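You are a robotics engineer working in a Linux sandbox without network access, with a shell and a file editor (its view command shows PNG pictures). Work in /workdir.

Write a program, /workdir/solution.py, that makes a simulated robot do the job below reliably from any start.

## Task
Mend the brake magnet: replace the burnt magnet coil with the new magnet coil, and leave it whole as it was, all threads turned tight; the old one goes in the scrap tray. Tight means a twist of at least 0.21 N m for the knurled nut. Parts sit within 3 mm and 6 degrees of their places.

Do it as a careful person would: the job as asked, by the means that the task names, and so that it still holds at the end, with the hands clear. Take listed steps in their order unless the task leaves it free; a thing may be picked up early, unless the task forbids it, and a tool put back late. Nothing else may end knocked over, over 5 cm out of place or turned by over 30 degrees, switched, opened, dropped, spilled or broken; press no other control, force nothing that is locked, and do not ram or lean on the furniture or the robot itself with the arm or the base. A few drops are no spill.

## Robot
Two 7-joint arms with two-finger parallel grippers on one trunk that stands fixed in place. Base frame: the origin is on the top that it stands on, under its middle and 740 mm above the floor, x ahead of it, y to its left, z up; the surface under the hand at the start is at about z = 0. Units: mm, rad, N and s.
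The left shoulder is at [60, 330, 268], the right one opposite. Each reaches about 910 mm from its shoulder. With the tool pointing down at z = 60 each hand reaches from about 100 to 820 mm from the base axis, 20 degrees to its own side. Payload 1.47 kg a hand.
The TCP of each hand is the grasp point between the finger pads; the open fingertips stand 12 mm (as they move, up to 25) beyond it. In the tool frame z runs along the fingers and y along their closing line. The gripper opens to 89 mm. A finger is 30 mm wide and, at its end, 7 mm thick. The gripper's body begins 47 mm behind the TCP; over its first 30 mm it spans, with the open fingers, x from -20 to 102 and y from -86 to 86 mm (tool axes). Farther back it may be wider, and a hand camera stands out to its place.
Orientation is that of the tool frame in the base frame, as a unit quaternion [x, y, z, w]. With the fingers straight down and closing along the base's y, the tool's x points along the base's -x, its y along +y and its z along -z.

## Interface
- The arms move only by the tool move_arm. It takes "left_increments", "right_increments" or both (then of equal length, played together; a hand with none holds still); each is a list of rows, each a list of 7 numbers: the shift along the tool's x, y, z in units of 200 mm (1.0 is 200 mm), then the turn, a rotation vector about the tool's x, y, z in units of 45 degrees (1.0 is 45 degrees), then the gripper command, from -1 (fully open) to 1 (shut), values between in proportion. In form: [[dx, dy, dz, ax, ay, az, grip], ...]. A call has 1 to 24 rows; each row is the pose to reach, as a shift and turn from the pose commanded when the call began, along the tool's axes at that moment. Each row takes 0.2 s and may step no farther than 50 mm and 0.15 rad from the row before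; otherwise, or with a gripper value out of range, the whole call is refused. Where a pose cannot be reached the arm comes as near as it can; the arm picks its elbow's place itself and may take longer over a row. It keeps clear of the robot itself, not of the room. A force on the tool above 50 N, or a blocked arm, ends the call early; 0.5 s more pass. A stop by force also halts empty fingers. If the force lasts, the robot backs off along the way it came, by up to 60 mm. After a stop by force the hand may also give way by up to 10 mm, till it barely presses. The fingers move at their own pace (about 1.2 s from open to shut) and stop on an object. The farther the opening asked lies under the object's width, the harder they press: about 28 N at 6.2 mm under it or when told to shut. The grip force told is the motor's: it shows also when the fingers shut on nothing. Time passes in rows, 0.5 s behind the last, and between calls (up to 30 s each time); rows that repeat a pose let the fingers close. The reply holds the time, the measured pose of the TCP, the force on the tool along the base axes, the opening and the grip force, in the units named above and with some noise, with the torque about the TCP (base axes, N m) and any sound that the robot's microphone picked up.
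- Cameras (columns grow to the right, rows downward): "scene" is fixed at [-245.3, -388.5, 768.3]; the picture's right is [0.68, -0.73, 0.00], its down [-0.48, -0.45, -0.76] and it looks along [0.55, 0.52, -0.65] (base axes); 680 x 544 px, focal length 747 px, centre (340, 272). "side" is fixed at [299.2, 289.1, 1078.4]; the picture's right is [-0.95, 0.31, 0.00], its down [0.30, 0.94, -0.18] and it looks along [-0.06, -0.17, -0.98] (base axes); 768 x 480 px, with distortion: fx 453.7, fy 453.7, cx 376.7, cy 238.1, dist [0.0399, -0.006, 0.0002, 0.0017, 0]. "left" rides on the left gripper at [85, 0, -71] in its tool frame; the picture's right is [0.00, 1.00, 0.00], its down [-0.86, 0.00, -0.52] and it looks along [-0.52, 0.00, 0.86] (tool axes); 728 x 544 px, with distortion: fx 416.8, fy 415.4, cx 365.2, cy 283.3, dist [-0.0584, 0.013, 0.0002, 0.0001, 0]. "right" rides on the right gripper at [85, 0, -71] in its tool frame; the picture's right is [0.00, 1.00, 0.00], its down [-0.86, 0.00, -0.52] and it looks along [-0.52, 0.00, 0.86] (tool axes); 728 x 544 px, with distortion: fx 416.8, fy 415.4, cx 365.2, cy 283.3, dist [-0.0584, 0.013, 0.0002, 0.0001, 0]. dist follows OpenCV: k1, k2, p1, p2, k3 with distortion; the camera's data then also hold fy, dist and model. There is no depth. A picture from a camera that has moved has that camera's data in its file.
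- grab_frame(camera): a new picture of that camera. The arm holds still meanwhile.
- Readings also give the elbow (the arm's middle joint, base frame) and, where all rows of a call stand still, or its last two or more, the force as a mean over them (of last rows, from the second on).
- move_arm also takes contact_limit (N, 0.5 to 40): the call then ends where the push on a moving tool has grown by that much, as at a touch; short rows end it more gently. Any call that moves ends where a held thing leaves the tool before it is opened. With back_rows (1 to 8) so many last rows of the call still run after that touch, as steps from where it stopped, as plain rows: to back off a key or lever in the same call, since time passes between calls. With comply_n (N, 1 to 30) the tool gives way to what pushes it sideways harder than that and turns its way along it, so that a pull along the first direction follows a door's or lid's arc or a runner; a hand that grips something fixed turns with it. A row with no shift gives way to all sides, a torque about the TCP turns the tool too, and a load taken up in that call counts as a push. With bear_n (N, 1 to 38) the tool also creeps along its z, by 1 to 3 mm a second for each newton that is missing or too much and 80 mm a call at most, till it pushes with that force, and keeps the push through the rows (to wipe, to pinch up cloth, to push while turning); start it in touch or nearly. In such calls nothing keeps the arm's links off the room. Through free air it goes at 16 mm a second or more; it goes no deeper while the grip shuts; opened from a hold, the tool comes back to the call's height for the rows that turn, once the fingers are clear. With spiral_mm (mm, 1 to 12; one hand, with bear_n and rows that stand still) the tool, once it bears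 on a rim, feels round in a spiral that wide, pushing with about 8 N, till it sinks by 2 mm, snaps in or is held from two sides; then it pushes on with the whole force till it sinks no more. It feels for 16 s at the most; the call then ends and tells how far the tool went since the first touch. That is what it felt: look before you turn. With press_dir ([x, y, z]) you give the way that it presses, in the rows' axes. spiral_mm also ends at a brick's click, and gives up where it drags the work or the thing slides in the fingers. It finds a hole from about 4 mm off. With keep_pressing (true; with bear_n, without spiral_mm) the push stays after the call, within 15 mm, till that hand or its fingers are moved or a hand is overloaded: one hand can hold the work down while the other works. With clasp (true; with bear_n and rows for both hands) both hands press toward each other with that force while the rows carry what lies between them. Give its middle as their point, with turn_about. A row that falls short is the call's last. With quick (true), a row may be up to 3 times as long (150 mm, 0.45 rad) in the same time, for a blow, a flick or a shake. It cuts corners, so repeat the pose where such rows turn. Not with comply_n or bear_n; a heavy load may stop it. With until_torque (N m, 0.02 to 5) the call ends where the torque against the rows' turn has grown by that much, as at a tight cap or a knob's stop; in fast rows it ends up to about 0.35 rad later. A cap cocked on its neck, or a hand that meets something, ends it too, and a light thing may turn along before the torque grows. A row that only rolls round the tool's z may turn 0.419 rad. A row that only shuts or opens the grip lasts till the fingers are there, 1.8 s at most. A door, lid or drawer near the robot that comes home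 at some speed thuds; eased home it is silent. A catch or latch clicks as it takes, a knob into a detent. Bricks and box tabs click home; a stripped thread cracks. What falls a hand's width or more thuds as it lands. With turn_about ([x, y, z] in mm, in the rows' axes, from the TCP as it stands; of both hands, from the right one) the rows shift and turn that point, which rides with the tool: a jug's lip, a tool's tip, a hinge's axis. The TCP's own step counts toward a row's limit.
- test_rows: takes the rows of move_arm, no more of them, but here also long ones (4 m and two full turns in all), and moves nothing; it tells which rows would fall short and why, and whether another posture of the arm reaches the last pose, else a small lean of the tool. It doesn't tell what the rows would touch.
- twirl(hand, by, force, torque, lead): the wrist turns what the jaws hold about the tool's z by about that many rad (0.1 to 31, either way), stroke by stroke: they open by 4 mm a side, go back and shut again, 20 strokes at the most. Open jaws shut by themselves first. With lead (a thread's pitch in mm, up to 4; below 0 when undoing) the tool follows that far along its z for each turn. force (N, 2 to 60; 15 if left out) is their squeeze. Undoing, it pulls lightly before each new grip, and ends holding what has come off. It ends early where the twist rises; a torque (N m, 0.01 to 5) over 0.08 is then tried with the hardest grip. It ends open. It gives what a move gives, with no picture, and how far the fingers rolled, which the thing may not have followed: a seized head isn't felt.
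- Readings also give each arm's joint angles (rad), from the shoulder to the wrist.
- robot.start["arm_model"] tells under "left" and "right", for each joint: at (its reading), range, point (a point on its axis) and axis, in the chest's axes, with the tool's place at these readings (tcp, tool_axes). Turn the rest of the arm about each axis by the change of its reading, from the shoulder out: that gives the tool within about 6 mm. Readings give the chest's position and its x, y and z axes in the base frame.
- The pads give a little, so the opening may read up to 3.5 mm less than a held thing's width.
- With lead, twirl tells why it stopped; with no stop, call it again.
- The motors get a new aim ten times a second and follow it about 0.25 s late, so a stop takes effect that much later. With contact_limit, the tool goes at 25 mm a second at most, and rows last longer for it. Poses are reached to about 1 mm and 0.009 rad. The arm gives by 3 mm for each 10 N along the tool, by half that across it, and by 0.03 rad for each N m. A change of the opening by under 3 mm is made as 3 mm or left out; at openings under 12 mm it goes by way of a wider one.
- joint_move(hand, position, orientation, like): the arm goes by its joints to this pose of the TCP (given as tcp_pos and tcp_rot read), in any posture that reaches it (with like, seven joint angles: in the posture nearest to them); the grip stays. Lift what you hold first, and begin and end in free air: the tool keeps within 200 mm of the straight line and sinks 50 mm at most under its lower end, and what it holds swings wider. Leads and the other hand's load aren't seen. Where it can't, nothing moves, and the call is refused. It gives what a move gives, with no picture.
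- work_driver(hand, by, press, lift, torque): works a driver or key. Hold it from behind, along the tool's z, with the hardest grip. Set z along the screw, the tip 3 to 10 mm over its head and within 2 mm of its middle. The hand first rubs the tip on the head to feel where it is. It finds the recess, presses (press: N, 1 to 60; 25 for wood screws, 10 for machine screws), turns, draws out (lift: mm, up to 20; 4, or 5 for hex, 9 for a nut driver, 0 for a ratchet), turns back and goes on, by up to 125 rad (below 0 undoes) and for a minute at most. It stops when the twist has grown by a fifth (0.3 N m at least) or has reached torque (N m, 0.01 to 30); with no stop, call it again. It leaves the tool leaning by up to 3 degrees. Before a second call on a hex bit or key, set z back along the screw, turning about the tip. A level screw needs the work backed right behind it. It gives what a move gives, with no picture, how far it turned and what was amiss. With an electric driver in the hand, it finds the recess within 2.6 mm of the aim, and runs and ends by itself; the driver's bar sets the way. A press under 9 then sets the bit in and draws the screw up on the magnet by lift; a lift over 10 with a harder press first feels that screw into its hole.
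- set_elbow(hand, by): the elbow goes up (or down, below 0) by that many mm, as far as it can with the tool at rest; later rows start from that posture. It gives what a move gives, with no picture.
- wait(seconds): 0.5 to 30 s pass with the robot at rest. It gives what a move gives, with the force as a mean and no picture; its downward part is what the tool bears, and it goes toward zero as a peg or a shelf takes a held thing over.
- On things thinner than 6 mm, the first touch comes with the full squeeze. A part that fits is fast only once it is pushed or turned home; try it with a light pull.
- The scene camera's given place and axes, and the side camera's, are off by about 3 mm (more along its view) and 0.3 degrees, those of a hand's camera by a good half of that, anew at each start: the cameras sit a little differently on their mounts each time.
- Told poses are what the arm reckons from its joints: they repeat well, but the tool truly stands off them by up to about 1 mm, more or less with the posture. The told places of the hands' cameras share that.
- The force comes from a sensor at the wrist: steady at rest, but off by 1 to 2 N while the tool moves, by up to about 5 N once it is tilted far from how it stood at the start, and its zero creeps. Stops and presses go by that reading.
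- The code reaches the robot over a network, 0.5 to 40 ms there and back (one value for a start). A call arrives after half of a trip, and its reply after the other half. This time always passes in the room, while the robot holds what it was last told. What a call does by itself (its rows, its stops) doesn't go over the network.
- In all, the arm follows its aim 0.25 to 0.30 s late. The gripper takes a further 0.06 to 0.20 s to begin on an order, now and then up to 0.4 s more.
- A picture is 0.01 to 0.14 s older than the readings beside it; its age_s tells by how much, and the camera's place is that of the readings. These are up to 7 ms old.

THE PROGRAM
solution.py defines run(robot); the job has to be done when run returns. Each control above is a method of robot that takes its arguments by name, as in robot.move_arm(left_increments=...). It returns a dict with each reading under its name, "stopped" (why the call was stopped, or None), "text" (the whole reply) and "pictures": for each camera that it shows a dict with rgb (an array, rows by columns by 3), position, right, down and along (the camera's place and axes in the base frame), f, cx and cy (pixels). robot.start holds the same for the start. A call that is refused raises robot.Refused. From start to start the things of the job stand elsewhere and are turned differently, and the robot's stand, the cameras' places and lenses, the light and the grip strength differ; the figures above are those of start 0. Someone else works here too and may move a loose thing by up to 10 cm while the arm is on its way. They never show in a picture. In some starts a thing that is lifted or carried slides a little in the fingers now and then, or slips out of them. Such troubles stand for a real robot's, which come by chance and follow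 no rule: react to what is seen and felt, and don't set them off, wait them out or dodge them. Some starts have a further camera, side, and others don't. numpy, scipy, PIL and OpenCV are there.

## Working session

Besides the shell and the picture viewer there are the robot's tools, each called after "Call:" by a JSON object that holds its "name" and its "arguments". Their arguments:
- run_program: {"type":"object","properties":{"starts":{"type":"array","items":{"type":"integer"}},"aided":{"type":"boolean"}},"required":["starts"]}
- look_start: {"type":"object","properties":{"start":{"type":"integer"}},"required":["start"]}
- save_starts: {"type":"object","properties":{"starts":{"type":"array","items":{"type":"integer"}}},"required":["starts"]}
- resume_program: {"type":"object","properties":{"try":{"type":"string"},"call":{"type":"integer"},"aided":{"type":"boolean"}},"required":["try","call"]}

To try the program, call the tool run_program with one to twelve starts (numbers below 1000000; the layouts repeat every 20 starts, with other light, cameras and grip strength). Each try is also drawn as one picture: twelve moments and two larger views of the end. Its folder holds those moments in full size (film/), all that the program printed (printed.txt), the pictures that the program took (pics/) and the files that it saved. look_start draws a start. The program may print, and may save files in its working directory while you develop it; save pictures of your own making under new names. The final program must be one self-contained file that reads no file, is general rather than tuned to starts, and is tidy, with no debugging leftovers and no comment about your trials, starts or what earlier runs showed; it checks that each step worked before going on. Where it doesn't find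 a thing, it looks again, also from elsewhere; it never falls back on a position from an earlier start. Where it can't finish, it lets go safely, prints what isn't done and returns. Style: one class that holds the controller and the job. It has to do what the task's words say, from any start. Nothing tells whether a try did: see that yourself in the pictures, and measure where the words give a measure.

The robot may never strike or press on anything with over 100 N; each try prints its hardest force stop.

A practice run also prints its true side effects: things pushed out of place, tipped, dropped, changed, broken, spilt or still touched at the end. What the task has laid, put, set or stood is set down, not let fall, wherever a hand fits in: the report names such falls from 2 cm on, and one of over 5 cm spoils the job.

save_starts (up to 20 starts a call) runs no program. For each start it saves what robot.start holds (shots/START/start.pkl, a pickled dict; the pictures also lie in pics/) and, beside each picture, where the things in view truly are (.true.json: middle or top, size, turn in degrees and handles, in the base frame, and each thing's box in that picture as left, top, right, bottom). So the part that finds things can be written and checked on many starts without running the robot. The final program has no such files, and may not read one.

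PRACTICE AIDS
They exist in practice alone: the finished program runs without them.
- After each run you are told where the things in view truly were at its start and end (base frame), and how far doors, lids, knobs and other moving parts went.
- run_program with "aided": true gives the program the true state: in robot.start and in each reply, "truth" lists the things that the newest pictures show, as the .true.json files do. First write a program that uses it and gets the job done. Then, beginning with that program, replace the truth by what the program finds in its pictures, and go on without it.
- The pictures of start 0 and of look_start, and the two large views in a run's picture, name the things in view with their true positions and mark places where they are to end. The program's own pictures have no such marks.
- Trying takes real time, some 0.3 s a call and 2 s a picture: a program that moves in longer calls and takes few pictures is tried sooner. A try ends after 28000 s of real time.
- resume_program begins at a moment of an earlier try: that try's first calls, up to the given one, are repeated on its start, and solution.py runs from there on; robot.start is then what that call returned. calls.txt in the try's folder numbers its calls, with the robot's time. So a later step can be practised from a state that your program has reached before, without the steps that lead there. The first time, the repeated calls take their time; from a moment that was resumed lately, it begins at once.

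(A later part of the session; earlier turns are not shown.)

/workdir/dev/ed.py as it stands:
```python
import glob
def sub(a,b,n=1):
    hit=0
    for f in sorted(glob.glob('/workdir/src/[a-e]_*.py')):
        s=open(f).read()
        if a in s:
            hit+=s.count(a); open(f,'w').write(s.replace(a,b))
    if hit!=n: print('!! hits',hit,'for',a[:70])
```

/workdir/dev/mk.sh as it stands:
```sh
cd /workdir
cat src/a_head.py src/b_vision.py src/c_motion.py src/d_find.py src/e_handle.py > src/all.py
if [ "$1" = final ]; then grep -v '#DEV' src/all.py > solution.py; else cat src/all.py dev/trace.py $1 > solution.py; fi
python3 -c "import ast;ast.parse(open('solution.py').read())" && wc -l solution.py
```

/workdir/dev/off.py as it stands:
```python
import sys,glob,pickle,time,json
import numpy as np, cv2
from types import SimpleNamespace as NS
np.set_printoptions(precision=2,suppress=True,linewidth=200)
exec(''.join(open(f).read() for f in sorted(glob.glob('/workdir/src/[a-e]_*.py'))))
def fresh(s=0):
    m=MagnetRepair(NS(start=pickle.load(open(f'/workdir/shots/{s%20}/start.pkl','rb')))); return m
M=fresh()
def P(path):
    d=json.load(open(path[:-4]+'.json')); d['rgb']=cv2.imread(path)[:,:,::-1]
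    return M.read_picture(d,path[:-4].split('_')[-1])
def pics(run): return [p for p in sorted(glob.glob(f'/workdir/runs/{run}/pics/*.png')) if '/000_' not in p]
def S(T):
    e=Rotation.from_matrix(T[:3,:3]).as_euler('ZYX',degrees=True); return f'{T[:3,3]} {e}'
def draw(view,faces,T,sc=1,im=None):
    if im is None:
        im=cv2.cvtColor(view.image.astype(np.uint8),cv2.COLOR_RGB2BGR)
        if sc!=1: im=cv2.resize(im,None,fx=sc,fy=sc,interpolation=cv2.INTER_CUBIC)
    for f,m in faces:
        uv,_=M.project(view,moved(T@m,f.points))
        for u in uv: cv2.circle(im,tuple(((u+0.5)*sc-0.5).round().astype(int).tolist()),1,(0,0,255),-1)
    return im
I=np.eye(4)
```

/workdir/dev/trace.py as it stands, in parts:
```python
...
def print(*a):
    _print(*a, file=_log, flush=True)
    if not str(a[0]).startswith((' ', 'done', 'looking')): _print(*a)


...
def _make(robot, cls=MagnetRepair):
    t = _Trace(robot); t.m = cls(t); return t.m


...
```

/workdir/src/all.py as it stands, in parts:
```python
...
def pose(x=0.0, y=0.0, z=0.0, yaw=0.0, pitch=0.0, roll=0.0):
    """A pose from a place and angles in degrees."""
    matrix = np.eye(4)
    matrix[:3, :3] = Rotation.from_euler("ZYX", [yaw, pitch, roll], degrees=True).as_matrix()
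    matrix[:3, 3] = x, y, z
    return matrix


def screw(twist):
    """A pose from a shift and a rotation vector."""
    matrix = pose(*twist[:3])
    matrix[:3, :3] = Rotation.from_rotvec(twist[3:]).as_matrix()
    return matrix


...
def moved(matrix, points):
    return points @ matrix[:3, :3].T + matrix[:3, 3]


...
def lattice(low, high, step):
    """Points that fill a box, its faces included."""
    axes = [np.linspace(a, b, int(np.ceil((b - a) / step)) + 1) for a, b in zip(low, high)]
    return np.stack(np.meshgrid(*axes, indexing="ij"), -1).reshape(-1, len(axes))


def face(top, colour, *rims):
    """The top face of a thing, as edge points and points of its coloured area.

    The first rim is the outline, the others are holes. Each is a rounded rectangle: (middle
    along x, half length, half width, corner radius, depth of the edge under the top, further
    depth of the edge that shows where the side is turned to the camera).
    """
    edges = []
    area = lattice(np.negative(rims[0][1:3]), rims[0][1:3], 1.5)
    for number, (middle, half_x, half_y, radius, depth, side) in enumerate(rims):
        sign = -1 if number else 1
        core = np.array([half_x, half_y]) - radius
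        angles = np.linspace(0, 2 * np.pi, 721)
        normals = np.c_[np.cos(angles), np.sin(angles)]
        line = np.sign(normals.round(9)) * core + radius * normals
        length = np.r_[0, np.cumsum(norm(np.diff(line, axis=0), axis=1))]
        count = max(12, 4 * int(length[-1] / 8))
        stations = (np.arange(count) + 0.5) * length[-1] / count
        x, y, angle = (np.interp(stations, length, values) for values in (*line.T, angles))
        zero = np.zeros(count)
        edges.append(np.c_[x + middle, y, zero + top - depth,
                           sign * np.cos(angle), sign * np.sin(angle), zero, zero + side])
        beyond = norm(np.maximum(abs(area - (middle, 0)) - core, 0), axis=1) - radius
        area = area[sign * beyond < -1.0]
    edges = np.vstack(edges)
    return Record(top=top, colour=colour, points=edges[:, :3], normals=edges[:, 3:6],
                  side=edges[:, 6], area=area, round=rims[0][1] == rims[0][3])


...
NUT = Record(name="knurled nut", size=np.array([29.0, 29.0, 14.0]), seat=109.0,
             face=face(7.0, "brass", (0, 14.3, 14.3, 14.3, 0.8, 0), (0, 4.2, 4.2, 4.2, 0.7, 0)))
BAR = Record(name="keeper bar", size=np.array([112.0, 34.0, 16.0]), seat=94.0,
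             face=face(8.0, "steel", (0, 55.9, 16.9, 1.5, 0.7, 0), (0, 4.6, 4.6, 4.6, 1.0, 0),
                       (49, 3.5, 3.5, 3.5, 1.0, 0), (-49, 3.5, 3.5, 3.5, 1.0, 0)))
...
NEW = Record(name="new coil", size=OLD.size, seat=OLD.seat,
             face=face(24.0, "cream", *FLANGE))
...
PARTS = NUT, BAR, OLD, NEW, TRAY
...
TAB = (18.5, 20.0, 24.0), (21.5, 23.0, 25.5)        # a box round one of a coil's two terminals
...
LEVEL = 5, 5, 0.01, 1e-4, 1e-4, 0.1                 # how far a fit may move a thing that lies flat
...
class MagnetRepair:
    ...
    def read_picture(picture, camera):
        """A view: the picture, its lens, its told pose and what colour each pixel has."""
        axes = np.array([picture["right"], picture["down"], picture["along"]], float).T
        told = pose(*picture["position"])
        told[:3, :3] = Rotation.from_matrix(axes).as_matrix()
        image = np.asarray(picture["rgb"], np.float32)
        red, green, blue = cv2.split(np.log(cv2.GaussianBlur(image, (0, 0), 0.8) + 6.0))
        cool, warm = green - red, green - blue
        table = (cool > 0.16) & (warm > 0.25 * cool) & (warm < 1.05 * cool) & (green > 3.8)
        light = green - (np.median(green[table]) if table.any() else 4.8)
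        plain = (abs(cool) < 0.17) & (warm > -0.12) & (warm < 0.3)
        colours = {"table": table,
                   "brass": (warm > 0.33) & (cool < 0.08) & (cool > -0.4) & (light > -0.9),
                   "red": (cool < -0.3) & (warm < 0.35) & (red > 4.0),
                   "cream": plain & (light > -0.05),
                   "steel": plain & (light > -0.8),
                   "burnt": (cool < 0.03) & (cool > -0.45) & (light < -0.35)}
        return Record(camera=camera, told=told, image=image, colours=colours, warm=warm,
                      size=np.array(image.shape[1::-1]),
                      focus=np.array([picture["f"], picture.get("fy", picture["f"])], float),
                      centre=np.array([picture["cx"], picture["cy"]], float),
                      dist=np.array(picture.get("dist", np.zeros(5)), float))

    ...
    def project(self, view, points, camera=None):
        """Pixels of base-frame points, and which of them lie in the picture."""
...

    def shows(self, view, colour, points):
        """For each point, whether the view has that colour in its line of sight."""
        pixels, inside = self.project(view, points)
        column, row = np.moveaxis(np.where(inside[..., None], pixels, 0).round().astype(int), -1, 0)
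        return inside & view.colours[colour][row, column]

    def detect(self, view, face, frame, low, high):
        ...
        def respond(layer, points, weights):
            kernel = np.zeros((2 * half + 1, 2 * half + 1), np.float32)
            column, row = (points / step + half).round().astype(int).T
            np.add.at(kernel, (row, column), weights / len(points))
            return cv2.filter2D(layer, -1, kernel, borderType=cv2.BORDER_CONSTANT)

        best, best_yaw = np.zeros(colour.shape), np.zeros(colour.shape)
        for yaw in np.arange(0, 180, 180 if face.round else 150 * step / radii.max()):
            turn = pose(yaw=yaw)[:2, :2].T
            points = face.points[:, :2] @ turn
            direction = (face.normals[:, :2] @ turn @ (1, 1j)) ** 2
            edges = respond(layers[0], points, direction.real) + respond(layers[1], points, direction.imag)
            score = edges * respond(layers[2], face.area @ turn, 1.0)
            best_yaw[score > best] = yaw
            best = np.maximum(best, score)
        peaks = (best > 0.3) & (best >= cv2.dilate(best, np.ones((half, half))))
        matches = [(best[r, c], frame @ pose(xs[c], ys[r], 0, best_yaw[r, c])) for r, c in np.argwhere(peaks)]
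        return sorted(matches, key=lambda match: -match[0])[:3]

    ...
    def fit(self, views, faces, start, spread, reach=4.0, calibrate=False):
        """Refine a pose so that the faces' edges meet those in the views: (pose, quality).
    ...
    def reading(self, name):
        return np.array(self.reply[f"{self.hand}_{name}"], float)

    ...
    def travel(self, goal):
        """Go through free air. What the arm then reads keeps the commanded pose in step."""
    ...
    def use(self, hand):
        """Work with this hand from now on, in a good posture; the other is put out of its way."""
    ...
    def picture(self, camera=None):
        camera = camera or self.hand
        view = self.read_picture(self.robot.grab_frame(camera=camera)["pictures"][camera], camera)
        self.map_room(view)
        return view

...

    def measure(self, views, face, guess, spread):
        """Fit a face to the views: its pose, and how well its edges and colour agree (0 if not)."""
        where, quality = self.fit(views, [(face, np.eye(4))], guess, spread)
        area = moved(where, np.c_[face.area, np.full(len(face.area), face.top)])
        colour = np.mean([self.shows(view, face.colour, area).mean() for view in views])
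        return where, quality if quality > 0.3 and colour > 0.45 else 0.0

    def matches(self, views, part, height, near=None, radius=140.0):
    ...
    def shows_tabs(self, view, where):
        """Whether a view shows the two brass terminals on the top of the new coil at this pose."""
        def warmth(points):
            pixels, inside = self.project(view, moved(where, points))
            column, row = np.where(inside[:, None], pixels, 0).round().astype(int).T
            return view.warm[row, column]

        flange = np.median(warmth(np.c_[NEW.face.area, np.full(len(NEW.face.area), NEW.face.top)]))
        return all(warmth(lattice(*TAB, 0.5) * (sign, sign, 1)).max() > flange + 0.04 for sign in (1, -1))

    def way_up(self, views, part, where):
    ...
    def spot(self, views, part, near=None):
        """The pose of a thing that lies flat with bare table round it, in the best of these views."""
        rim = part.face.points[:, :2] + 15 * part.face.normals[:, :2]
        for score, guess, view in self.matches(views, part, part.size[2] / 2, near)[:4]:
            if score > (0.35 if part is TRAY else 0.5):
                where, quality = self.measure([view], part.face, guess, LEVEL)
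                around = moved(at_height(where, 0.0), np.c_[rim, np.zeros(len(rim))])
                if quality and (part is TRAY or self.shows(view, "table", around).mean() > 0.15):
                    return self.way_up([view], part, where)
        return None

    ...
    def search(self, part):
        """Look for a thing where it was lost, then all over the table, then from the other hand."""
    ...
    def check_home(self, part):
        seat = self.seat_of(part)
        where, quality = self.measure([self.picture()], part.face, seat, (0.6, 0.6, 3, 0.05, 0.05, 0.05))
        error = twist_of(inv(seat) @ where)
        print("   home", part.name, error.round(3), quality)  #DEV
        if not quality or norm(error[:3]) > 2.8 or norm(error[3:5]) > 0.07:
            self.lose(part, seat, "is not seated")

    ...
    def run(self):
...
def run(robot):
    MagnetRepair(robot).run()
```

View /workdir/view/m.png

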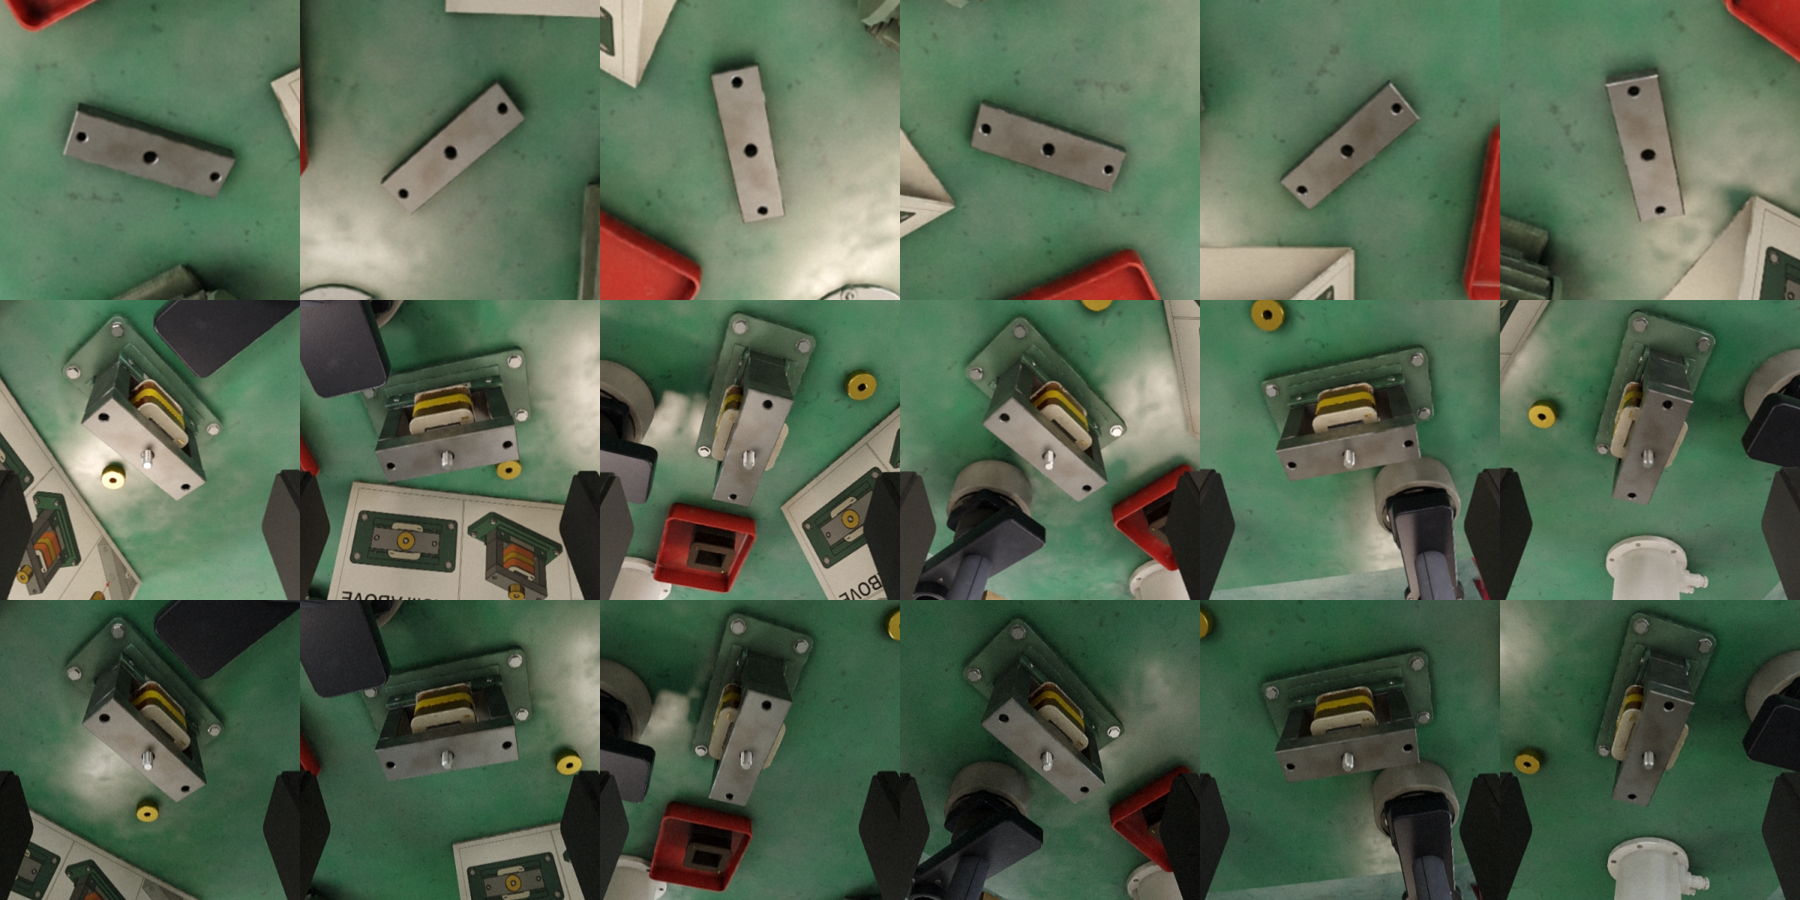

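```bash
cd /workdir && cat >> dev/off.py <<'EOF'
import re
def load_run(run):
    """the offline model with the run's calibration, and its pictures by call number"""
    global M
    M=fresh(int(run.split('start')[1])); T=open(f'/workdir/runs/{run}/trace.txt').read()
    m=re.search(r' magnet \[(.*?)\] cam \[(.*?)\]',T)
    if m:
        M.magnet=screw(np.array(m[1].split(),float)); M.camera_error['right']=np.array(m[2].split(),float)/np.repeat([1,57.3],3)
    ps=sorted(pics(run),key=lambda p:int(p.split('/')[-1].split('_')[0]))
    log=[l for l in T.split('\n') if ' pic ' in l]
    return {int(l.split()[0][1:]):(p,l.split()[3]) for p,l in zip(ps,log)}
EOF
tail -qn1 runs/020_start*/trace.txt; cat > /tmp/t.py <<'EOF'
exec(open('/workdir/dev/off.py').read())
D=load_run('020_start10')
for n in (122,125,128,131,134,137):
    v=P(D[n][0]); w,q=M.measure([v],BAR.face,pose(418,-300,8,-136),LEVEL); print(n,S(w),round(q,2),v.told[:3,3])
print([ (n,d[1]) for n,d in D.items()][:16])
for n in [n for n,d in D.items() if 'gauge_magnet' in d[1]]:
    v=P(D[n][0]); faces=[(p.face,pose(z=p.seat)) for p in (NUT,BAR)]
    w,q=M.fit([v],faces,pose(245,0,0,90),LEVEL); print(n,S(w),round(q,2),v.told[:3,3])
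EOF
python3 /tmp/t.py; grep -n "gauge_magnet" runs/020_start10/trace.txt | cut -c1-170
```

```text
 magnet [244.2   99.89   0.     0.     0.     1.57] cam [-0.93  0.34 -0.16 -0.03  0.12  0.13] real 914.7244865894318
 magnet [245.33   0.14   0.01   0.     0.     1.57] cam [-0.92 -0.7   0.69  0.06  0.27  0.15] real 908.5774805545807
 magnet [246.15   0.37   0.01   0.     0.     1.57] cam [ 0.4   0.28  1.89  0.09 -0.19 -0.15] real 799.0724716186523
 magnet [145.42  48.91   0.01   0.     0.     1.57] cam [ 0.91  0.24  1.42 -0.04  0.05 -0.02] real 785.1610584259033
 magnet [196.09 149.57  -0.01   0.     0.     1.57] cam [ 0.43  0.43 -0.81 -0.07  0.19  0.1 ] real 1211.7797899246216
 magnet [194.51  48.89  -0.01   0.     0.     1.57] cam [-2.34  0.5  -0.99 -0.23 -0.16 -0.02] real 1252.701741695404
 magnet [246.01 151.4    0.01   0.     0.     1.56] cam [-2.17 -1.    0.77 -0.09  0.45  0.38] real 816.9146301746368
 magnet [144.23  49.66   0.01   0.     0.     1.57] cam [ 0.39 -1.62  1.69 -0.55  0.54  0.33] real 1022.4772062301636
122 [ 418.58 -301.82    8.  ] [-135.54   -0.     -0.  ] 0.77 [ 271.3 -240.   300.5]
125 [ 417.62 -300.74    8.  ] [-135.57    0.     -0.  ] 0.53 [ 404.6 -204.9  371. ]
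128 [ 419.09 -299.43    8.  ] [-135.64    0.      0.  ] 0.55 [ 498.4 -252.5  371.5]
131 [ 420.62 -299.28    8.  ] [-135.69    0.      0.  ] 0.52 [ 504.3 -357.4  372. ]
134 [ 420.63 -301.42    8.  ] [-135.94   -0.      0.  ] 0.53 [ 416.1 -414.6  371.2]
137 [ 418.55 -301.71    8.  ] [-134.59   -0.     -0.  ] 0.54 [ 280.7 -394.9  301.1]
[(6, 'picture<survey<find_everything'), (9, 'picture<survey<find_everything'), (12, 'picture<survey<find_everything'), (15, 'picture<survey<find_everything'), (18, 'picture<survey<find_everything'), (21, 'picture<survey<find_everything'), (24, 'picture<survey<find_everything'), (25, 'picture<survey<find_everything'), (26, 'picture<survey<find_everything'), (29, 'picture<look_from<look_at<gauge_magnet'), (32, 'picture<gauge_magnet<find_everything'), (34, 'picture<gauge_magnet<find_everything'), (36, 'picture<gauge_magnet<find_everything'), (39, 'picture<nut_rise<unscrew_nut'), (44, 'picture<see_in_hand<learn_bias<unscrew_nut'), (83, 'picture<see_in_hand<regauge<set_down')]
29 [246.19   0.43  -0.  ] [90.04  0.    0.  ] 0.71 [229.4  83.2 300.8]
32 [246.15   0.31  -0.  ] [90.26  0.   -0.  ] 0.63 [181.7  56.  231.3]
34 [246.1    0.53   0.  ] [90.24 -0.   -0.  ] 0.68 [300.3  66.6 231.5]
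36 [246.14   0.22   0.  ] [90.21 -0.   -0.  ] 0.66 [314.3 -51.9 231.1]
20:  .28 58s r travel<look_from<look_at<gauge_magnet n4 p=[248.8, -0.3, 229.7] yaw=103.9 t=0 F=[0.4, -0.1, 0.0] Tz=0.01 w=88.8 q3=-0.9
21:  .29 pic right picture<look_from<look_at<gauge_magnet
22:  .31 60s r travel<gauge_magnet<find_everything n6 p=[246.0, 0.7, 159.7] yaw=139.8 t=0 F=[-0.1, 0.1, 0.4] Tz=0.01 w=88.8 q3=-1.2
23:  .32 pic right picture<gauge_magnet<find_everything
24:  .33 63s r travel<gauge_magnet<find_everything n14 p=[246.2, 0.6, 159.8] yaw=50.6 t=0 F=[0.2, 0.2, 0.2] Tz=0.0 w=88.8 q3=-0.9
25:  .34 pic right picture<gauge_magnet<find_everything
26:  .35 67s r travel<gauge_magnet<find_everything n14 p=[246.5, 0.3, 159.8] yaw=-38.3 t=0 F=[-0.1, 0.2, 0.0] Tz=0.0 w=88.8 q3=-0.6
27:  .36 pic right picture<gauge_magnet<find_everything
```

```bash
cd /workdir && cat > /tmp/e.py <<'EOF'
exec(open('/workdir/dev/ed.py').read())
sub('''    """The top face of a thing, as edge points and points of its coloured area.
''','''    """The top face of a thing, as points of its edges, its coloured area and its holes.
''')
sub('''    edges = []
    area = lattice(np.negative(rims[0][1:3]), rims[0][1:3], 1.5)
''','''    edges, depths = [], []
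    grid = lattice((*np.negative(rims[0][1:3]), top), (*rims[0][1:3], top), 1.5)
''')
sub('''        beyond = norm(np.maximum(abs(area - (middle, 0)) - core, 0), axis=1) - radius
        area = area[sign * beyond < -1.0]
    edges = np.vstack(edges)
    return Record(top=top, colour=colour, points=edges[:, :3], normals=edges[:, 3:6],
                  side=edges[:, 6], area=area, round=rims[0][1] == rims[0][3])
''','''        depths.append(sign * (radius - norm(np.maximum(abs(grid[:, :2] - (middle, 0)) - core, 0), axis=1)))
    edges = np.vstack(edges)
    return Record(top=top, colour=colour, points=edges[:, :3], normals=edges[:, 3:6], side=edges[:, 6],
                  area=grid[np.min(depths, axis=0) > 1], holes=grid[np.min(depths[1:] or [0 * depths[0]], axis=0) < -1],
                  round=rims[0][1] == rims[0][3])
''')
sub('''        red, green, blue = cv2.split(np.log(cv2.GaussianBlur(image, (0, 0), 0.8) + 6.0))
''','''        tones = np.log(cv2.GaussianBlur(image, (0, 0), 0.8) + 6.0)
        red, green, blue = cv2.split(tones)
''')
sub('''colours=colours, warm=warm,''','''tones=tones, colours=colours,''')
sub('''    def shows(self, view, colour, points):
        """For each point, whether the view has that colour in its line of sight."""
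        pixels, inside = self.project(view, points)
        column, row = np.moveaxis(np.where(inside[..., None], pixels, 0).round().astype(int), -1, 0)
        return inside & view.colours[colour][row, column]
''','''    def sample(self, view, layer, points):
        """What a layer of the view holds in each point's line of sight; 0 outside the picture."""
        pixels, inside = self.project(view, points)
        values = np.zeros(inside.shape + layer.shape[2:], layer.dtype)
        column, row = pixels[inside].round().astype(int).T
        values[inside] = layer[row, column]
        return values

    def shows(self, view, colour, points):
        return self.sample(view, view.colours[colour], points)
''')
sub('''respond(layers[2], face.area @ turn, 1.0)''','''respond(layers[2], face.area[:, :2] @ turn, 1.0)''')
sub('''        def warmth(points):
            pixels, inside = self.project(view, moved(where, points))
            column, row = np.where(inside[:, None], pixels, 0).round().astype(int).T
            return view.warm[row, column]

        flange = np.median(warmth(np.c_[NEW.face.area, np.full(len(NEW.face.area), NEW.face.top)]))
        return all(warmth(lattice(*TAB, 0.5) * (sign, sign, 1)).max() > flange + 0.04 for sign in (1, -1))
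''','''        warm, tab = view.tones @ (0, 1, -1), lattice(*TAB, 0.5)
        flange, *tabs = (self.sample(view, warm, moved(where, points))
                         for points in (NEW.face.area, tab, tab * (-1, -1, 1)))
        return np.max(tabs, axis=1).min() > np.median(flange) + 0.04
''')
sub('''    def measure(self, views, face, guess, spread):
        """Fit a face to the views: its pose, and how well its edges and colour agree (0 if not)."""
        where, quality = self.fit(views, [(face, np.eye(4))], guess, spread)
        area = moved(where, np.c_[face.area, np.full(len(face.area), face.top)])
        colour = np.mean([self.shows(view, face.colour, area).mean() for view in views])
        return where, quality if quality > 0.3 and colour > 0.45 else 0.0
''','''    def measure(self, view, face, guess, spread):
        """Fit a face to a view: its pose, and how well its edges, colour and holes agree (0 if not)."""
        where, edges = self.fit([view], [(face, np.eye(4))], guess, spread)
        colour = self.shows(view, face.colour, moved(where, face.area)).mean()
        area, holes = (self.sample(view, view.tones, moved(where, points)) for points in (face.area, face.holes))
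        unlike = [norm(tones - np.median(area, axis=0), axis=1) > 0.45 for tones in (area, holes)]
        contrast = unlike[1].mean() - unlike[0].mean() if len(holes) else 1.0
        self.last = edges, colour, contrast  #DEV
        return where, edges * contrast if edges > 0.3 and colour > 0.45 and contrast > 0.2 else 0.0
''')
sub('self.measure([view], ','self.measure(view, ',3)
sub('self.measure([self.picture()], ','self.measure(self.picture(), ')
EOF
python3 /tmp/e.py; cat > dev/groups.py <<'EOF'
exec(open('/workdir/dev/off.py').read())
import ast
def groups(run):
    """look_round groups of a run: (part, truth, picture numbers)"""
    out=[];cur=None
    for l in open(f'/workdir/runs/{run}/trace.txt'):
        if 'jaws<look_round' in l: cur=NS(nums=[],true={},run=run); out.append(cur)
        elif ' pic ' in l and 'look_round' in l: cur.nums.append(int(l.split()[0][1:]))
        elif l.startswith('   TRUE {'):
            t=ast.literal_eval(l[8:]); cur.true[t['name']]=t
        if l.startswith('looking for the '): name=l[16:].strip()
        if 'jaws<look_round' in l: cur.part=[p for p in PARTS if p.name==name][0]
    for g in out: g.t=g.true.get({'burnt coil':'burnt magnet coil','new coil':'magnet coil'}.get(g.part.name,g.part.name))
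    return [g for g in out if g.nums]
EOF
cat > /tmp/t.py <<'EOF'
exec(open('/workdir/dev/groups.py').read())
for run in sorted(glob.glob('runs/01[78]_*')+glob.glob('runs/020_*')):
    run=run[5:]; D=load_run(run)
    for g in groups(run)[:3]:
        if not g.t or g.t['tilt'] not in (0,180): print(run,g.part.name,g.t); continue
        w=pose(*g.t['centre'],g.t['yaw']); r=[]
        for n in g.nums:
            v=P(D[n][0]); M.measure(v,g.part.face,w,LEVEL); r.append(M.last)
        print(run,g.part.name,g.t['centre'],*np.array(r).T)
EOF
python3 /tmp/t.py
```

```text
017_start0 burnt coil [420.0, -191.0, 24.0] [0.88 0.86 0.9  0.88 0.81 0.93] [0.99 0.98 0.98 0.99 0.99 0.98] [0.99 0.98 0.97 0.99 0.99 0.98]
017_start0 burnt coil [389.0, -245.0, 24.0] [0.83 0.62 0.67 0.81 0.87 0.85] [0.99 0.99 0.98 0.99 0.98 0.98] [0.98 0.99 0.98 0.99 0.97 0.99]
017_start0 burnt coil [416.0, -190.0, 24.0] [0.94 0.87 0.86 0.89 0.87 0.88] [0.98 0.99 0.99 0.97 0.98 0.99] [0.98 0.99 0.99 0.96 0.98 0.99]
017_start11 burnt coil [320.0, -219.0, 24.0] [0.85 0.89 0.92 0.86 0.8  0.93] [1.   0.99 0.98 0.99 1.   0.98] [1.   0.99 0.99 1.   1.   0.98]
017_start11 burnt coil [320.0, -219.0, 24.0] [0.83 0.88 0.9  0.87 0.82 0.93] [1.   0.99 0.97 0.99 1.   0.98] [1.   0.98 0.97 0.99 1.   0.98]
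017_start12 burnt coil [351.0, -103.0, 24.0] [0.88 0.85 0.88 0.87 0.76 0.86] [1. 1. 1. 1. 1. 1.] [1. 1. 1. 1. 1. 1.]
017_start12 burnt coil [338.0, -118.0, 24.0] [0.85 0.85 0.89 0.68 0.78 0.9 ] [1.   1.   0.99 1.   1.   1.  ] [1.   1.   0.99 1.   1.   0.98]
017_start12 burnt coil [410.0, -218.0, 24.0] [0.59 0.81 0.77 0.87 0.79 0.74] [1.   1.   1.   1.   0.99 0.99] [0.99 1.   1.   1.   1.   1.  ]
017_start2 burnt coil [284.0, -43.0, 24.0] [0.92 0.78 0.91 0.75 0.82 0.88] [0.98 0.99 0.99 0.99 0.99 0.98] [0.98 0.98 0.99 0.98 0.99 0.98]
017_start2 burnt coil [304.0, -255.0, 24.0] [0.86] [0.99] [0.99]
017_start2 burnt coil [332.0, -62.0, 24.0] [0.78 0.86 0.8  0.88 0.83 0.85] [1. 1. 1. 1. 1. 1.] [0.99 1.   1.   1.   1.   0.99]
017_start5 burnt coil [279.0, -291.0, 24.0] [0.74 0.73 0.66 0.79 0.8  0.84] [0.95 0.98 0.98 0.98 0.93 0.93] [0.98 0.98 0.99 0.98 0.94 0.95]
017_start8 keeper bar [328.0, -90.0, 8.0] [0.75 0.85 0.51 0.7  0.73 0.7 ] [1. 1. 1. 1. 1. 1.] [0.83 0.97 0.99 1.   0.96 0.99]
017_start8 burnt coil [260.0, -216.0, 24.0] [0.92 0.75 0.75 0.91] [0.99 0.99 1.   0.99] [0.97 0.98 0.99 0.99]
017_start8 burnt coil [314.0, 214.0, 24.0] [0.87 0.8  0.68 0.69 0.81 0.83] [0.98 0.99 0.99 1.   0.97 0.96] [0.97 0.97 0.98 0.99 0.99 0.97]
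018_start4 knurled nut [391.0, -43.0, 7.0] [0.9  0.76 0.87 0.8  0.78 0.93] [1. 1. 1. 1. 1. 1.] [1.   1.   1.   0.97 0.93 1.  ]
020_start0 keeper bar [446.0, -30.0, 8.0] [0.82 0.8  0.63 0.69 0.72 0.71] [1. 1. 1. 1. 1. 1.] [0.91 0.97 0.96 1.   0.97 0.99]
020_start1 keeper bar [308.0, 119.0, 8.0] [0.72 0.73 0.54 0.9  0.87 0.74] [1. 1. 1. 1. 1. 1.] [0.94 0.97 1.   0.97 1.   0.93]
020_start10 keeper bar [418.0, -300.0, 8.0] [0.77 0.53 0.55 0.52 0.53 0.54] [1. 1. 1. 1. 1. 1.] [0.96 0.99 0.99 0.94 0.96 0.96]
020_start11 keeper bar [145.0, 50.0, 94.0] [0.5  0.71 0.67 0.61 0.66 0.57] [1. 1. 1. 1. 1. 1.] [0.52 0.7  0.65 0.76 0.81 0.81]
020_start12 keeper bar [195.0, 149.0, 94.0] [0.71 0.69 0.76 0.82 0.65 0.71] [1. 1. 1. 1. 1. 1.] [0.53 0.75 0.55 0.82 0.9  0.89]
020_start12 keeper bar [195.0, 150.0, 94.0] [0.73 0.7  0.73 0.81 0.65 0.73] [1. 1. 1. 1. 1. 1.] [0.53 0.76 0.55 0.82 0.84 0.86]
020_start12 new coil [309.0, 311.0, 24.0] [0.82 0.88] [0.99 1.  ] [0.99 1.  ]
020_start2 new coil [85.0, 186.0, 24.0] [0.95 0.93 0.97 0.8 ] [0.99 0.99 0.99 0.99] [1.   1.   0.99 0.99]
020_start2 new coil [85.0, 186.0, 24.0] [0.95 0.92 0.92 0.93 0.96 0.95] [1.   0.99 0.99 1.   0.99 0.99] [1.   1.   0.99 0.99 1.   1.  ]
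020_start2 new coil [270.0, 222.0, 24.0] [0.73 0.97 0.97 0.96 0.95 0.97] [0.99 0.99 0.99 0.99 1.   0.99] [1.   0.99 0.99 0.99 1.   0.99]
020_start8 keeper bar [145.0, 50.0, 94.0] [0.56 0.59 0.65 0.67 0.52 0.57] [1. 1. 1. 1. 1. 1.] [0.58 0.65 0.62 0.87 0.95 0.93]
020_start8 keeper bar [145.0, 50.0, 94.0] [0.44 0.51 0.74 0.62 0.63 0.57] [1.   1.   1.   1.   0.99 1.  ] [0.95 0.97 0.87 0.7  0.66 0.51]
```

```bash
cd /workdir && cat > dev/x_elbow.py <<'EOF'

def run(robot):
    m=_make(robot); m.hand='left'; m.use('right')
    m.strange[:]=False
    def show(t): _print(t,m.reading('joint angles'),m.reading('elbow'),m.reading('tcp_pos'),m.reply['time_s'])
    def elb(by):
        m.reply=robot.set_elbow(hand='right',by=by); show(f' elbow {by}'); _print('   ',[l for l in m.reply['text'].split('\n') if not l.startswith(('left','right_','chest','time','truth','stops'))])
    def go(x,y,z,yaw):
        m.travel(pose(x,y,z,yaw,roll=180)); show(f'go {x} {y} {z} {yaw}')
    go(250,0,345,190); go(240,190,345,212); go(270,200,345,90);go(350,190,345,10);go(260,130,345,-40);go(380,-80,345,0);go(270,-110,345,90)
    go(246,0,170,140); go(246,0,170,-38); go(248,170,170,135);go(248,170,60,135); go(246,0,170,90)
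    elb(200); elb(200)
    go(248,170,170,135);  elb(200); go(246,0,170,90); elb(200); go(200,-200,170,0); elb(200); go(150,100,170,100); elb(200); go(350,-330,170,0); elb(200)
    go(150,100,170,100);go(160,-170,170,60);elb(200);go(160,-170,60,60);elb(200)
EOF
sh dev/mk.sh dev/x_elbow.py
```

```text
1341 solution.py
```

Call:
{"name": "run_program", "arguments": {"starts": [0], "aided": true}}

```text
start 0: the program crashed; ended at 43 s after 16 calls; force stops 1, the hardest at 50 N; side effects: brake burnt is still touched; picture: runs/021_start0/film.png
truly, at the start (base frame, mm): magnet coil middle [334.0, 75.0, 24.0], turned 144.0 degrees; keeper bar middle [245.0, 100.0, 94.0], turned -90.0 degrees; knurled nut middle [245.0, 100.0, 109.0], turned -90.0 degrees; burnt magnet coil middle [245.0, 100.0, 58.0], turned -90.0 degrees; scrap tray top [250.0, -150.0, 4.0], turned -90.0 degrees; leaflet middle [621.0, 258.0, 133.0], turned -90.0 degrees; scrap tray middle [250.0, -150.0, 15.0], turned -90.0 degrees; brake motor middle [598.0, -270.0, 82.0], turned -82.0 degrees
truly, at the end (base frame, mm): magnet coil middle [334.0, 75.0, 24.0], turned 144.0 degrees; keeper bar middle [245.0, 100.0, 94.0], turned -90.0 degrees; knurled nut middle [245.0, 100.0, 109.0], turned -90.0 degrees; burnt magnet coil middle [245.0, 100.0, 58.0], turned -90.0 degrees; scrap tray top [250.0, -150.0, 4.0], turned -90.0 degrees; scrap tray middle [250.0, -150.0, 15.0], turned -90.0 degrees; leaflet middle [621.0, 258.0, 133.0], turned -90.0 degrees
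go 250 0 345 190 [ 1.11 -0.33 -0.05  2.04 -0.02  1.44 -2.25] [  43.  -372.1  562. ] [249.7   0.  345.2] 13.4
go 240 190 345 212 [ 1.19  0.26  0.06  1.37 -0.01  1.51 -2.46] [ 104.1 -211.   537. ] [239.2 189.3 345.9] 15.2
go 270 200 345 90 [ 1.38  0.35 -0.26  1.25  0.09  1.54 -0.43] [ 101. -186.  525.] [269.  200.  345.6] 18.9
go 350 190 345 10 [ 1.33  0.5  -0.43  1.08  0.2   1.61  0.79] [ 124.1 -159.   502.9] [349.5 189.8 344.9] 21.7
go 260 130 345 -40 [ 1.66  0.09 -0.52  1.61  0.04  1.45  1.83] [  80.  -256.3  555.9] [259.8 129.9 345.1] 23.6
go 380 -80 345 0 [ 1.52 -0.34 -0.72  1.95 -0.22  1.45  0.86] [  90.8 -392.   558. ] [380.  -80.2 344.6] 25.5
go 270 -110 345 90 [ 1.81 -0.81 -0.63  2.21 -0.44  1.64 -0.26] [ 132.9 -501.   500.9] [ 270.  -110.3  344.2] 28.5
go 246 0 170 140 [ 2.31 -0.6  -1.16  2.42 -0.63  1.09 -0.89] [ 196.  -407.1  521.9] [247.1  -0.2 170.1] 30.4
go 246 0 170 -38 [ 1.72 -0.29 -0.64  2.46 -0.21  0.93  1.9 ] [  98.  -368.   561.1] [246.    0.3 170.3] 36.3
go 248 170 170 135 [ 1.77  0.33 -0.62  1.86  0.22  1.02 -1.3 ] [  64.2 -192.2  532. ] [248.4 170.3 170.3] 41.9
Traceback (most recent call last):
  File "solution.py", line 1338, in run
    go(246,0,170,140); go(246,0,170,-38); go(248,170,170,135);go(248,170,60,135); go(246,0,170,90)
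                                                              ~~^^^^^^^^^^^^^^^^
  File "solution.py", line 1336, in go
    m.travel(pose(x,y,z,yaw,roll=180)); show(f'go {x} {y} {z} {yaw}')
    ~~~~~~~~^^^^^^^^^^^^^^^^^^^^^^^^^^
  File "solution.py", line 425, in travel
    self.follow(self.waypoints(goal))
    ~~~~~~~~~~~^^^^^^^^^^^^^^^^^^^^^^
  File "solution.py", line 420, in follow
    self.play(poses[first:first + 20])
    ~~~~~~~~~^^^^^^^^^^^^^^^^^^^^^^^^^
  File "solution.py", line 356, in play
    raise Setback("the hand met something")
InterruptedError: the hand met something
```

```bash
cd /workdir && sed -i 's/go(248,170,60,135); //; s/;go(160,-170,60,60);elb(200)//; s/go(350,-330,170,0)/go(330,-330,200,0)/' dev/x_elbow.py && sh dev/mk.sh dev/x_elbow.py
```

```text
1341 solution.py
```

Call:
{"name": "run_program", "arguments": {"starts": [10], "aided": true}}

```text
start 10: the program ran to its end; ended at 70 s after 30 calls; force stops 0; side effects: none; picture: runs/022_start10/film.png
truly, at the start (base frame, mm): magnet coil middle [273.0, 303.0, 24.0], turned 6.0 degrees; keeper bar middle [245.0, 0.0, 94.0], turned -90.0 degrees; knurled nut middle [245.0, 0.0, 109.0], turned -90.0 degrees; burnt magnet coil middle [245.0, 0.0, 58.0], turned -90.0 degrees; scrap tray top [250.0, -250.0, 4.0], turned -90.0 degrees; leaflet middle [497.0, 5.0, 133.0], turned -88.0 degrees; scrap tray middle [250.0, -250.0, 15.0], turned -90.0 degrees; brake motor middle [599.0, -370.0, 82.0], turned -82.0 degrees
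truly, at the end (base frame, mm): magnet coil middle [273.0, 303.0, 24.0], turned 6.0 degrees; keeper bar middle [245.0, 0.0, 94.0], turned -90.0 degrees; knurled nut middle [245.0, 0.0, 109.0], turned -90.0 degrees; burnt magnet coil middle [245.0, 0.0, 58.0], turned -90.0 degrees; scrap tray top [250.0, -250.0, 4.0], turned -90.0 degrees; scrap tray middle [250.0, -250.0, 15.0], turned -90.0 degrees; leaflet middle [497.0, 5.0, 133.0], turned -88.0 degrees; end shield middle [325.0, -480.0, 12.0], turned 4.0 degrees
.3  -0.68  2.46 -0.23  0.93  1.91] [ 101.1 -370.   560. ] [245.9   0.3 170.2] 34.8
go 248 170 170 135 [ 1.77  0.32 -0.63  1.87  0.23  1.02 -1.31] [  62.9 -193.1  532.1] [248.3 169.7 170.2] 40.5
go 246 0 170 90 [ 1.76 -0.3  -0.68  2.46 -0.24  0.93 -0.32] [ 102.2 -372.   560. ] [245.7  -0.5 170.7] 42.3
 elbow 200 [ 1.31 -0.24 -0.25  2.46 -0.07  0.91 -0.46] [  67.9 -352.   564.9] [246.1   0.2 170.1] 43.5
    ['right hand out of reach, approached as far as the arm can: row 1']
 elbow 200 [ 1.32 -0.24 -0.25  2.46 -0.07  0.91 -0.45] [  67.9 -352.   564.9] [246.1   0.3 170.2] 44.3
    ['right hand out of reach, approached as far as the arm can: row 1']
go 248 170 170 135 [ 1.35  0.27 -0.15  1.87  0.05  1.   -1.18] [  96.1 -206.2  535.9] [248.7 170.1 170.1] 46.0
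 elbow 200 [ 1.35  0.27 -0.15  1.88  0.05  1.   -1.18] [  96.  -206.8  537.1] [248.4 170.2 169.7] 46.9
    ['right hand out of reach, approached as far as the arm can: row 1']
go 246 0 170 90 [ 1.26 -0.23 -0.2   2.46 -0.05  0.91 -0.47] [  63.9 -350.1  565. ] [246.3   0.3 169.8] 48.6
 elbow 200 [ 1.26 -0.23 -0.2   2.46 -0.05  0.91 -0.47] [  63.9 -350.1  565. ] [246.3   0.4 169.9] 49.4
    ['right hand out of reach, approached as far as the arm can: row 1']
go 200 -200 170 0 [ 0.79 -1.09 -0.04  2.98 -0.04  1.25  0.78] [-105.  -498.1  450.1] [ 200.1 -200.4  170. ] 52.4
 elbow 200 [ 0.79 -1.09 -0.04  2.98 -0.04  1.25  0.78] [-104.2 -498.   451. ] [ 200.2 -200.   170.3] 53.2
    ['right hand out of reach, approached as far as the arm can: row 1']
go 150 100 170 100 [ 1.35 -0.02  0.02  2.25  0.    0.93 -0.38] [  68.9 -286.1  562. ] [149.6 100.6 169.5] 56.4
 elbow 200 [ 1.35 -0.02  0.02  2.24 -0.    0.93 -0.38] [  68.9 -286.1  562. ] [149.6 100.7 169.8] 57.2
    ['right hand out of reach, approached as far as the arm can: row 1']
go 330 -330 200 0 [ 0.49 -0.77 -0.43  2.71 -0.33  1.18  0.3 ] [ -79.  -429.   511.9] [ 329.4 -330.5  200. ] 60.8
 elbow 200 [ 0.39 -0.74 -0.34  2.71 -0.26  1.15  0.24] [ -81.9 -406.9  517.9] [ 329.8 -329.7  199.8] 61.7
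    ['right hand out of reach, approached as far as the arm can: row 1']
go 150 100 170 100 [ 1.18 -0.03  0.18  2.25  0.01  0.93 -0.39] [  68.  -285.9  562.1] [150.7 100.1 169.9] 66.0
go 160 -170 170 60 [ 0.99 -1.1   0.02  2.98  0.02  1.26 -0.06] [ -72.  -527.   447.1] [ 159.8 -170.8  170.7] 68.9
 elbow 200 [ 0.99 -1.1   0.02  2.98  0.02  1.26 -0.06] [ -72.  -527.   447.1] [ 159.9 -170.7  170.8] 69.7
    ['right hand out of reach, approached as far as the arm can: row 1']
```

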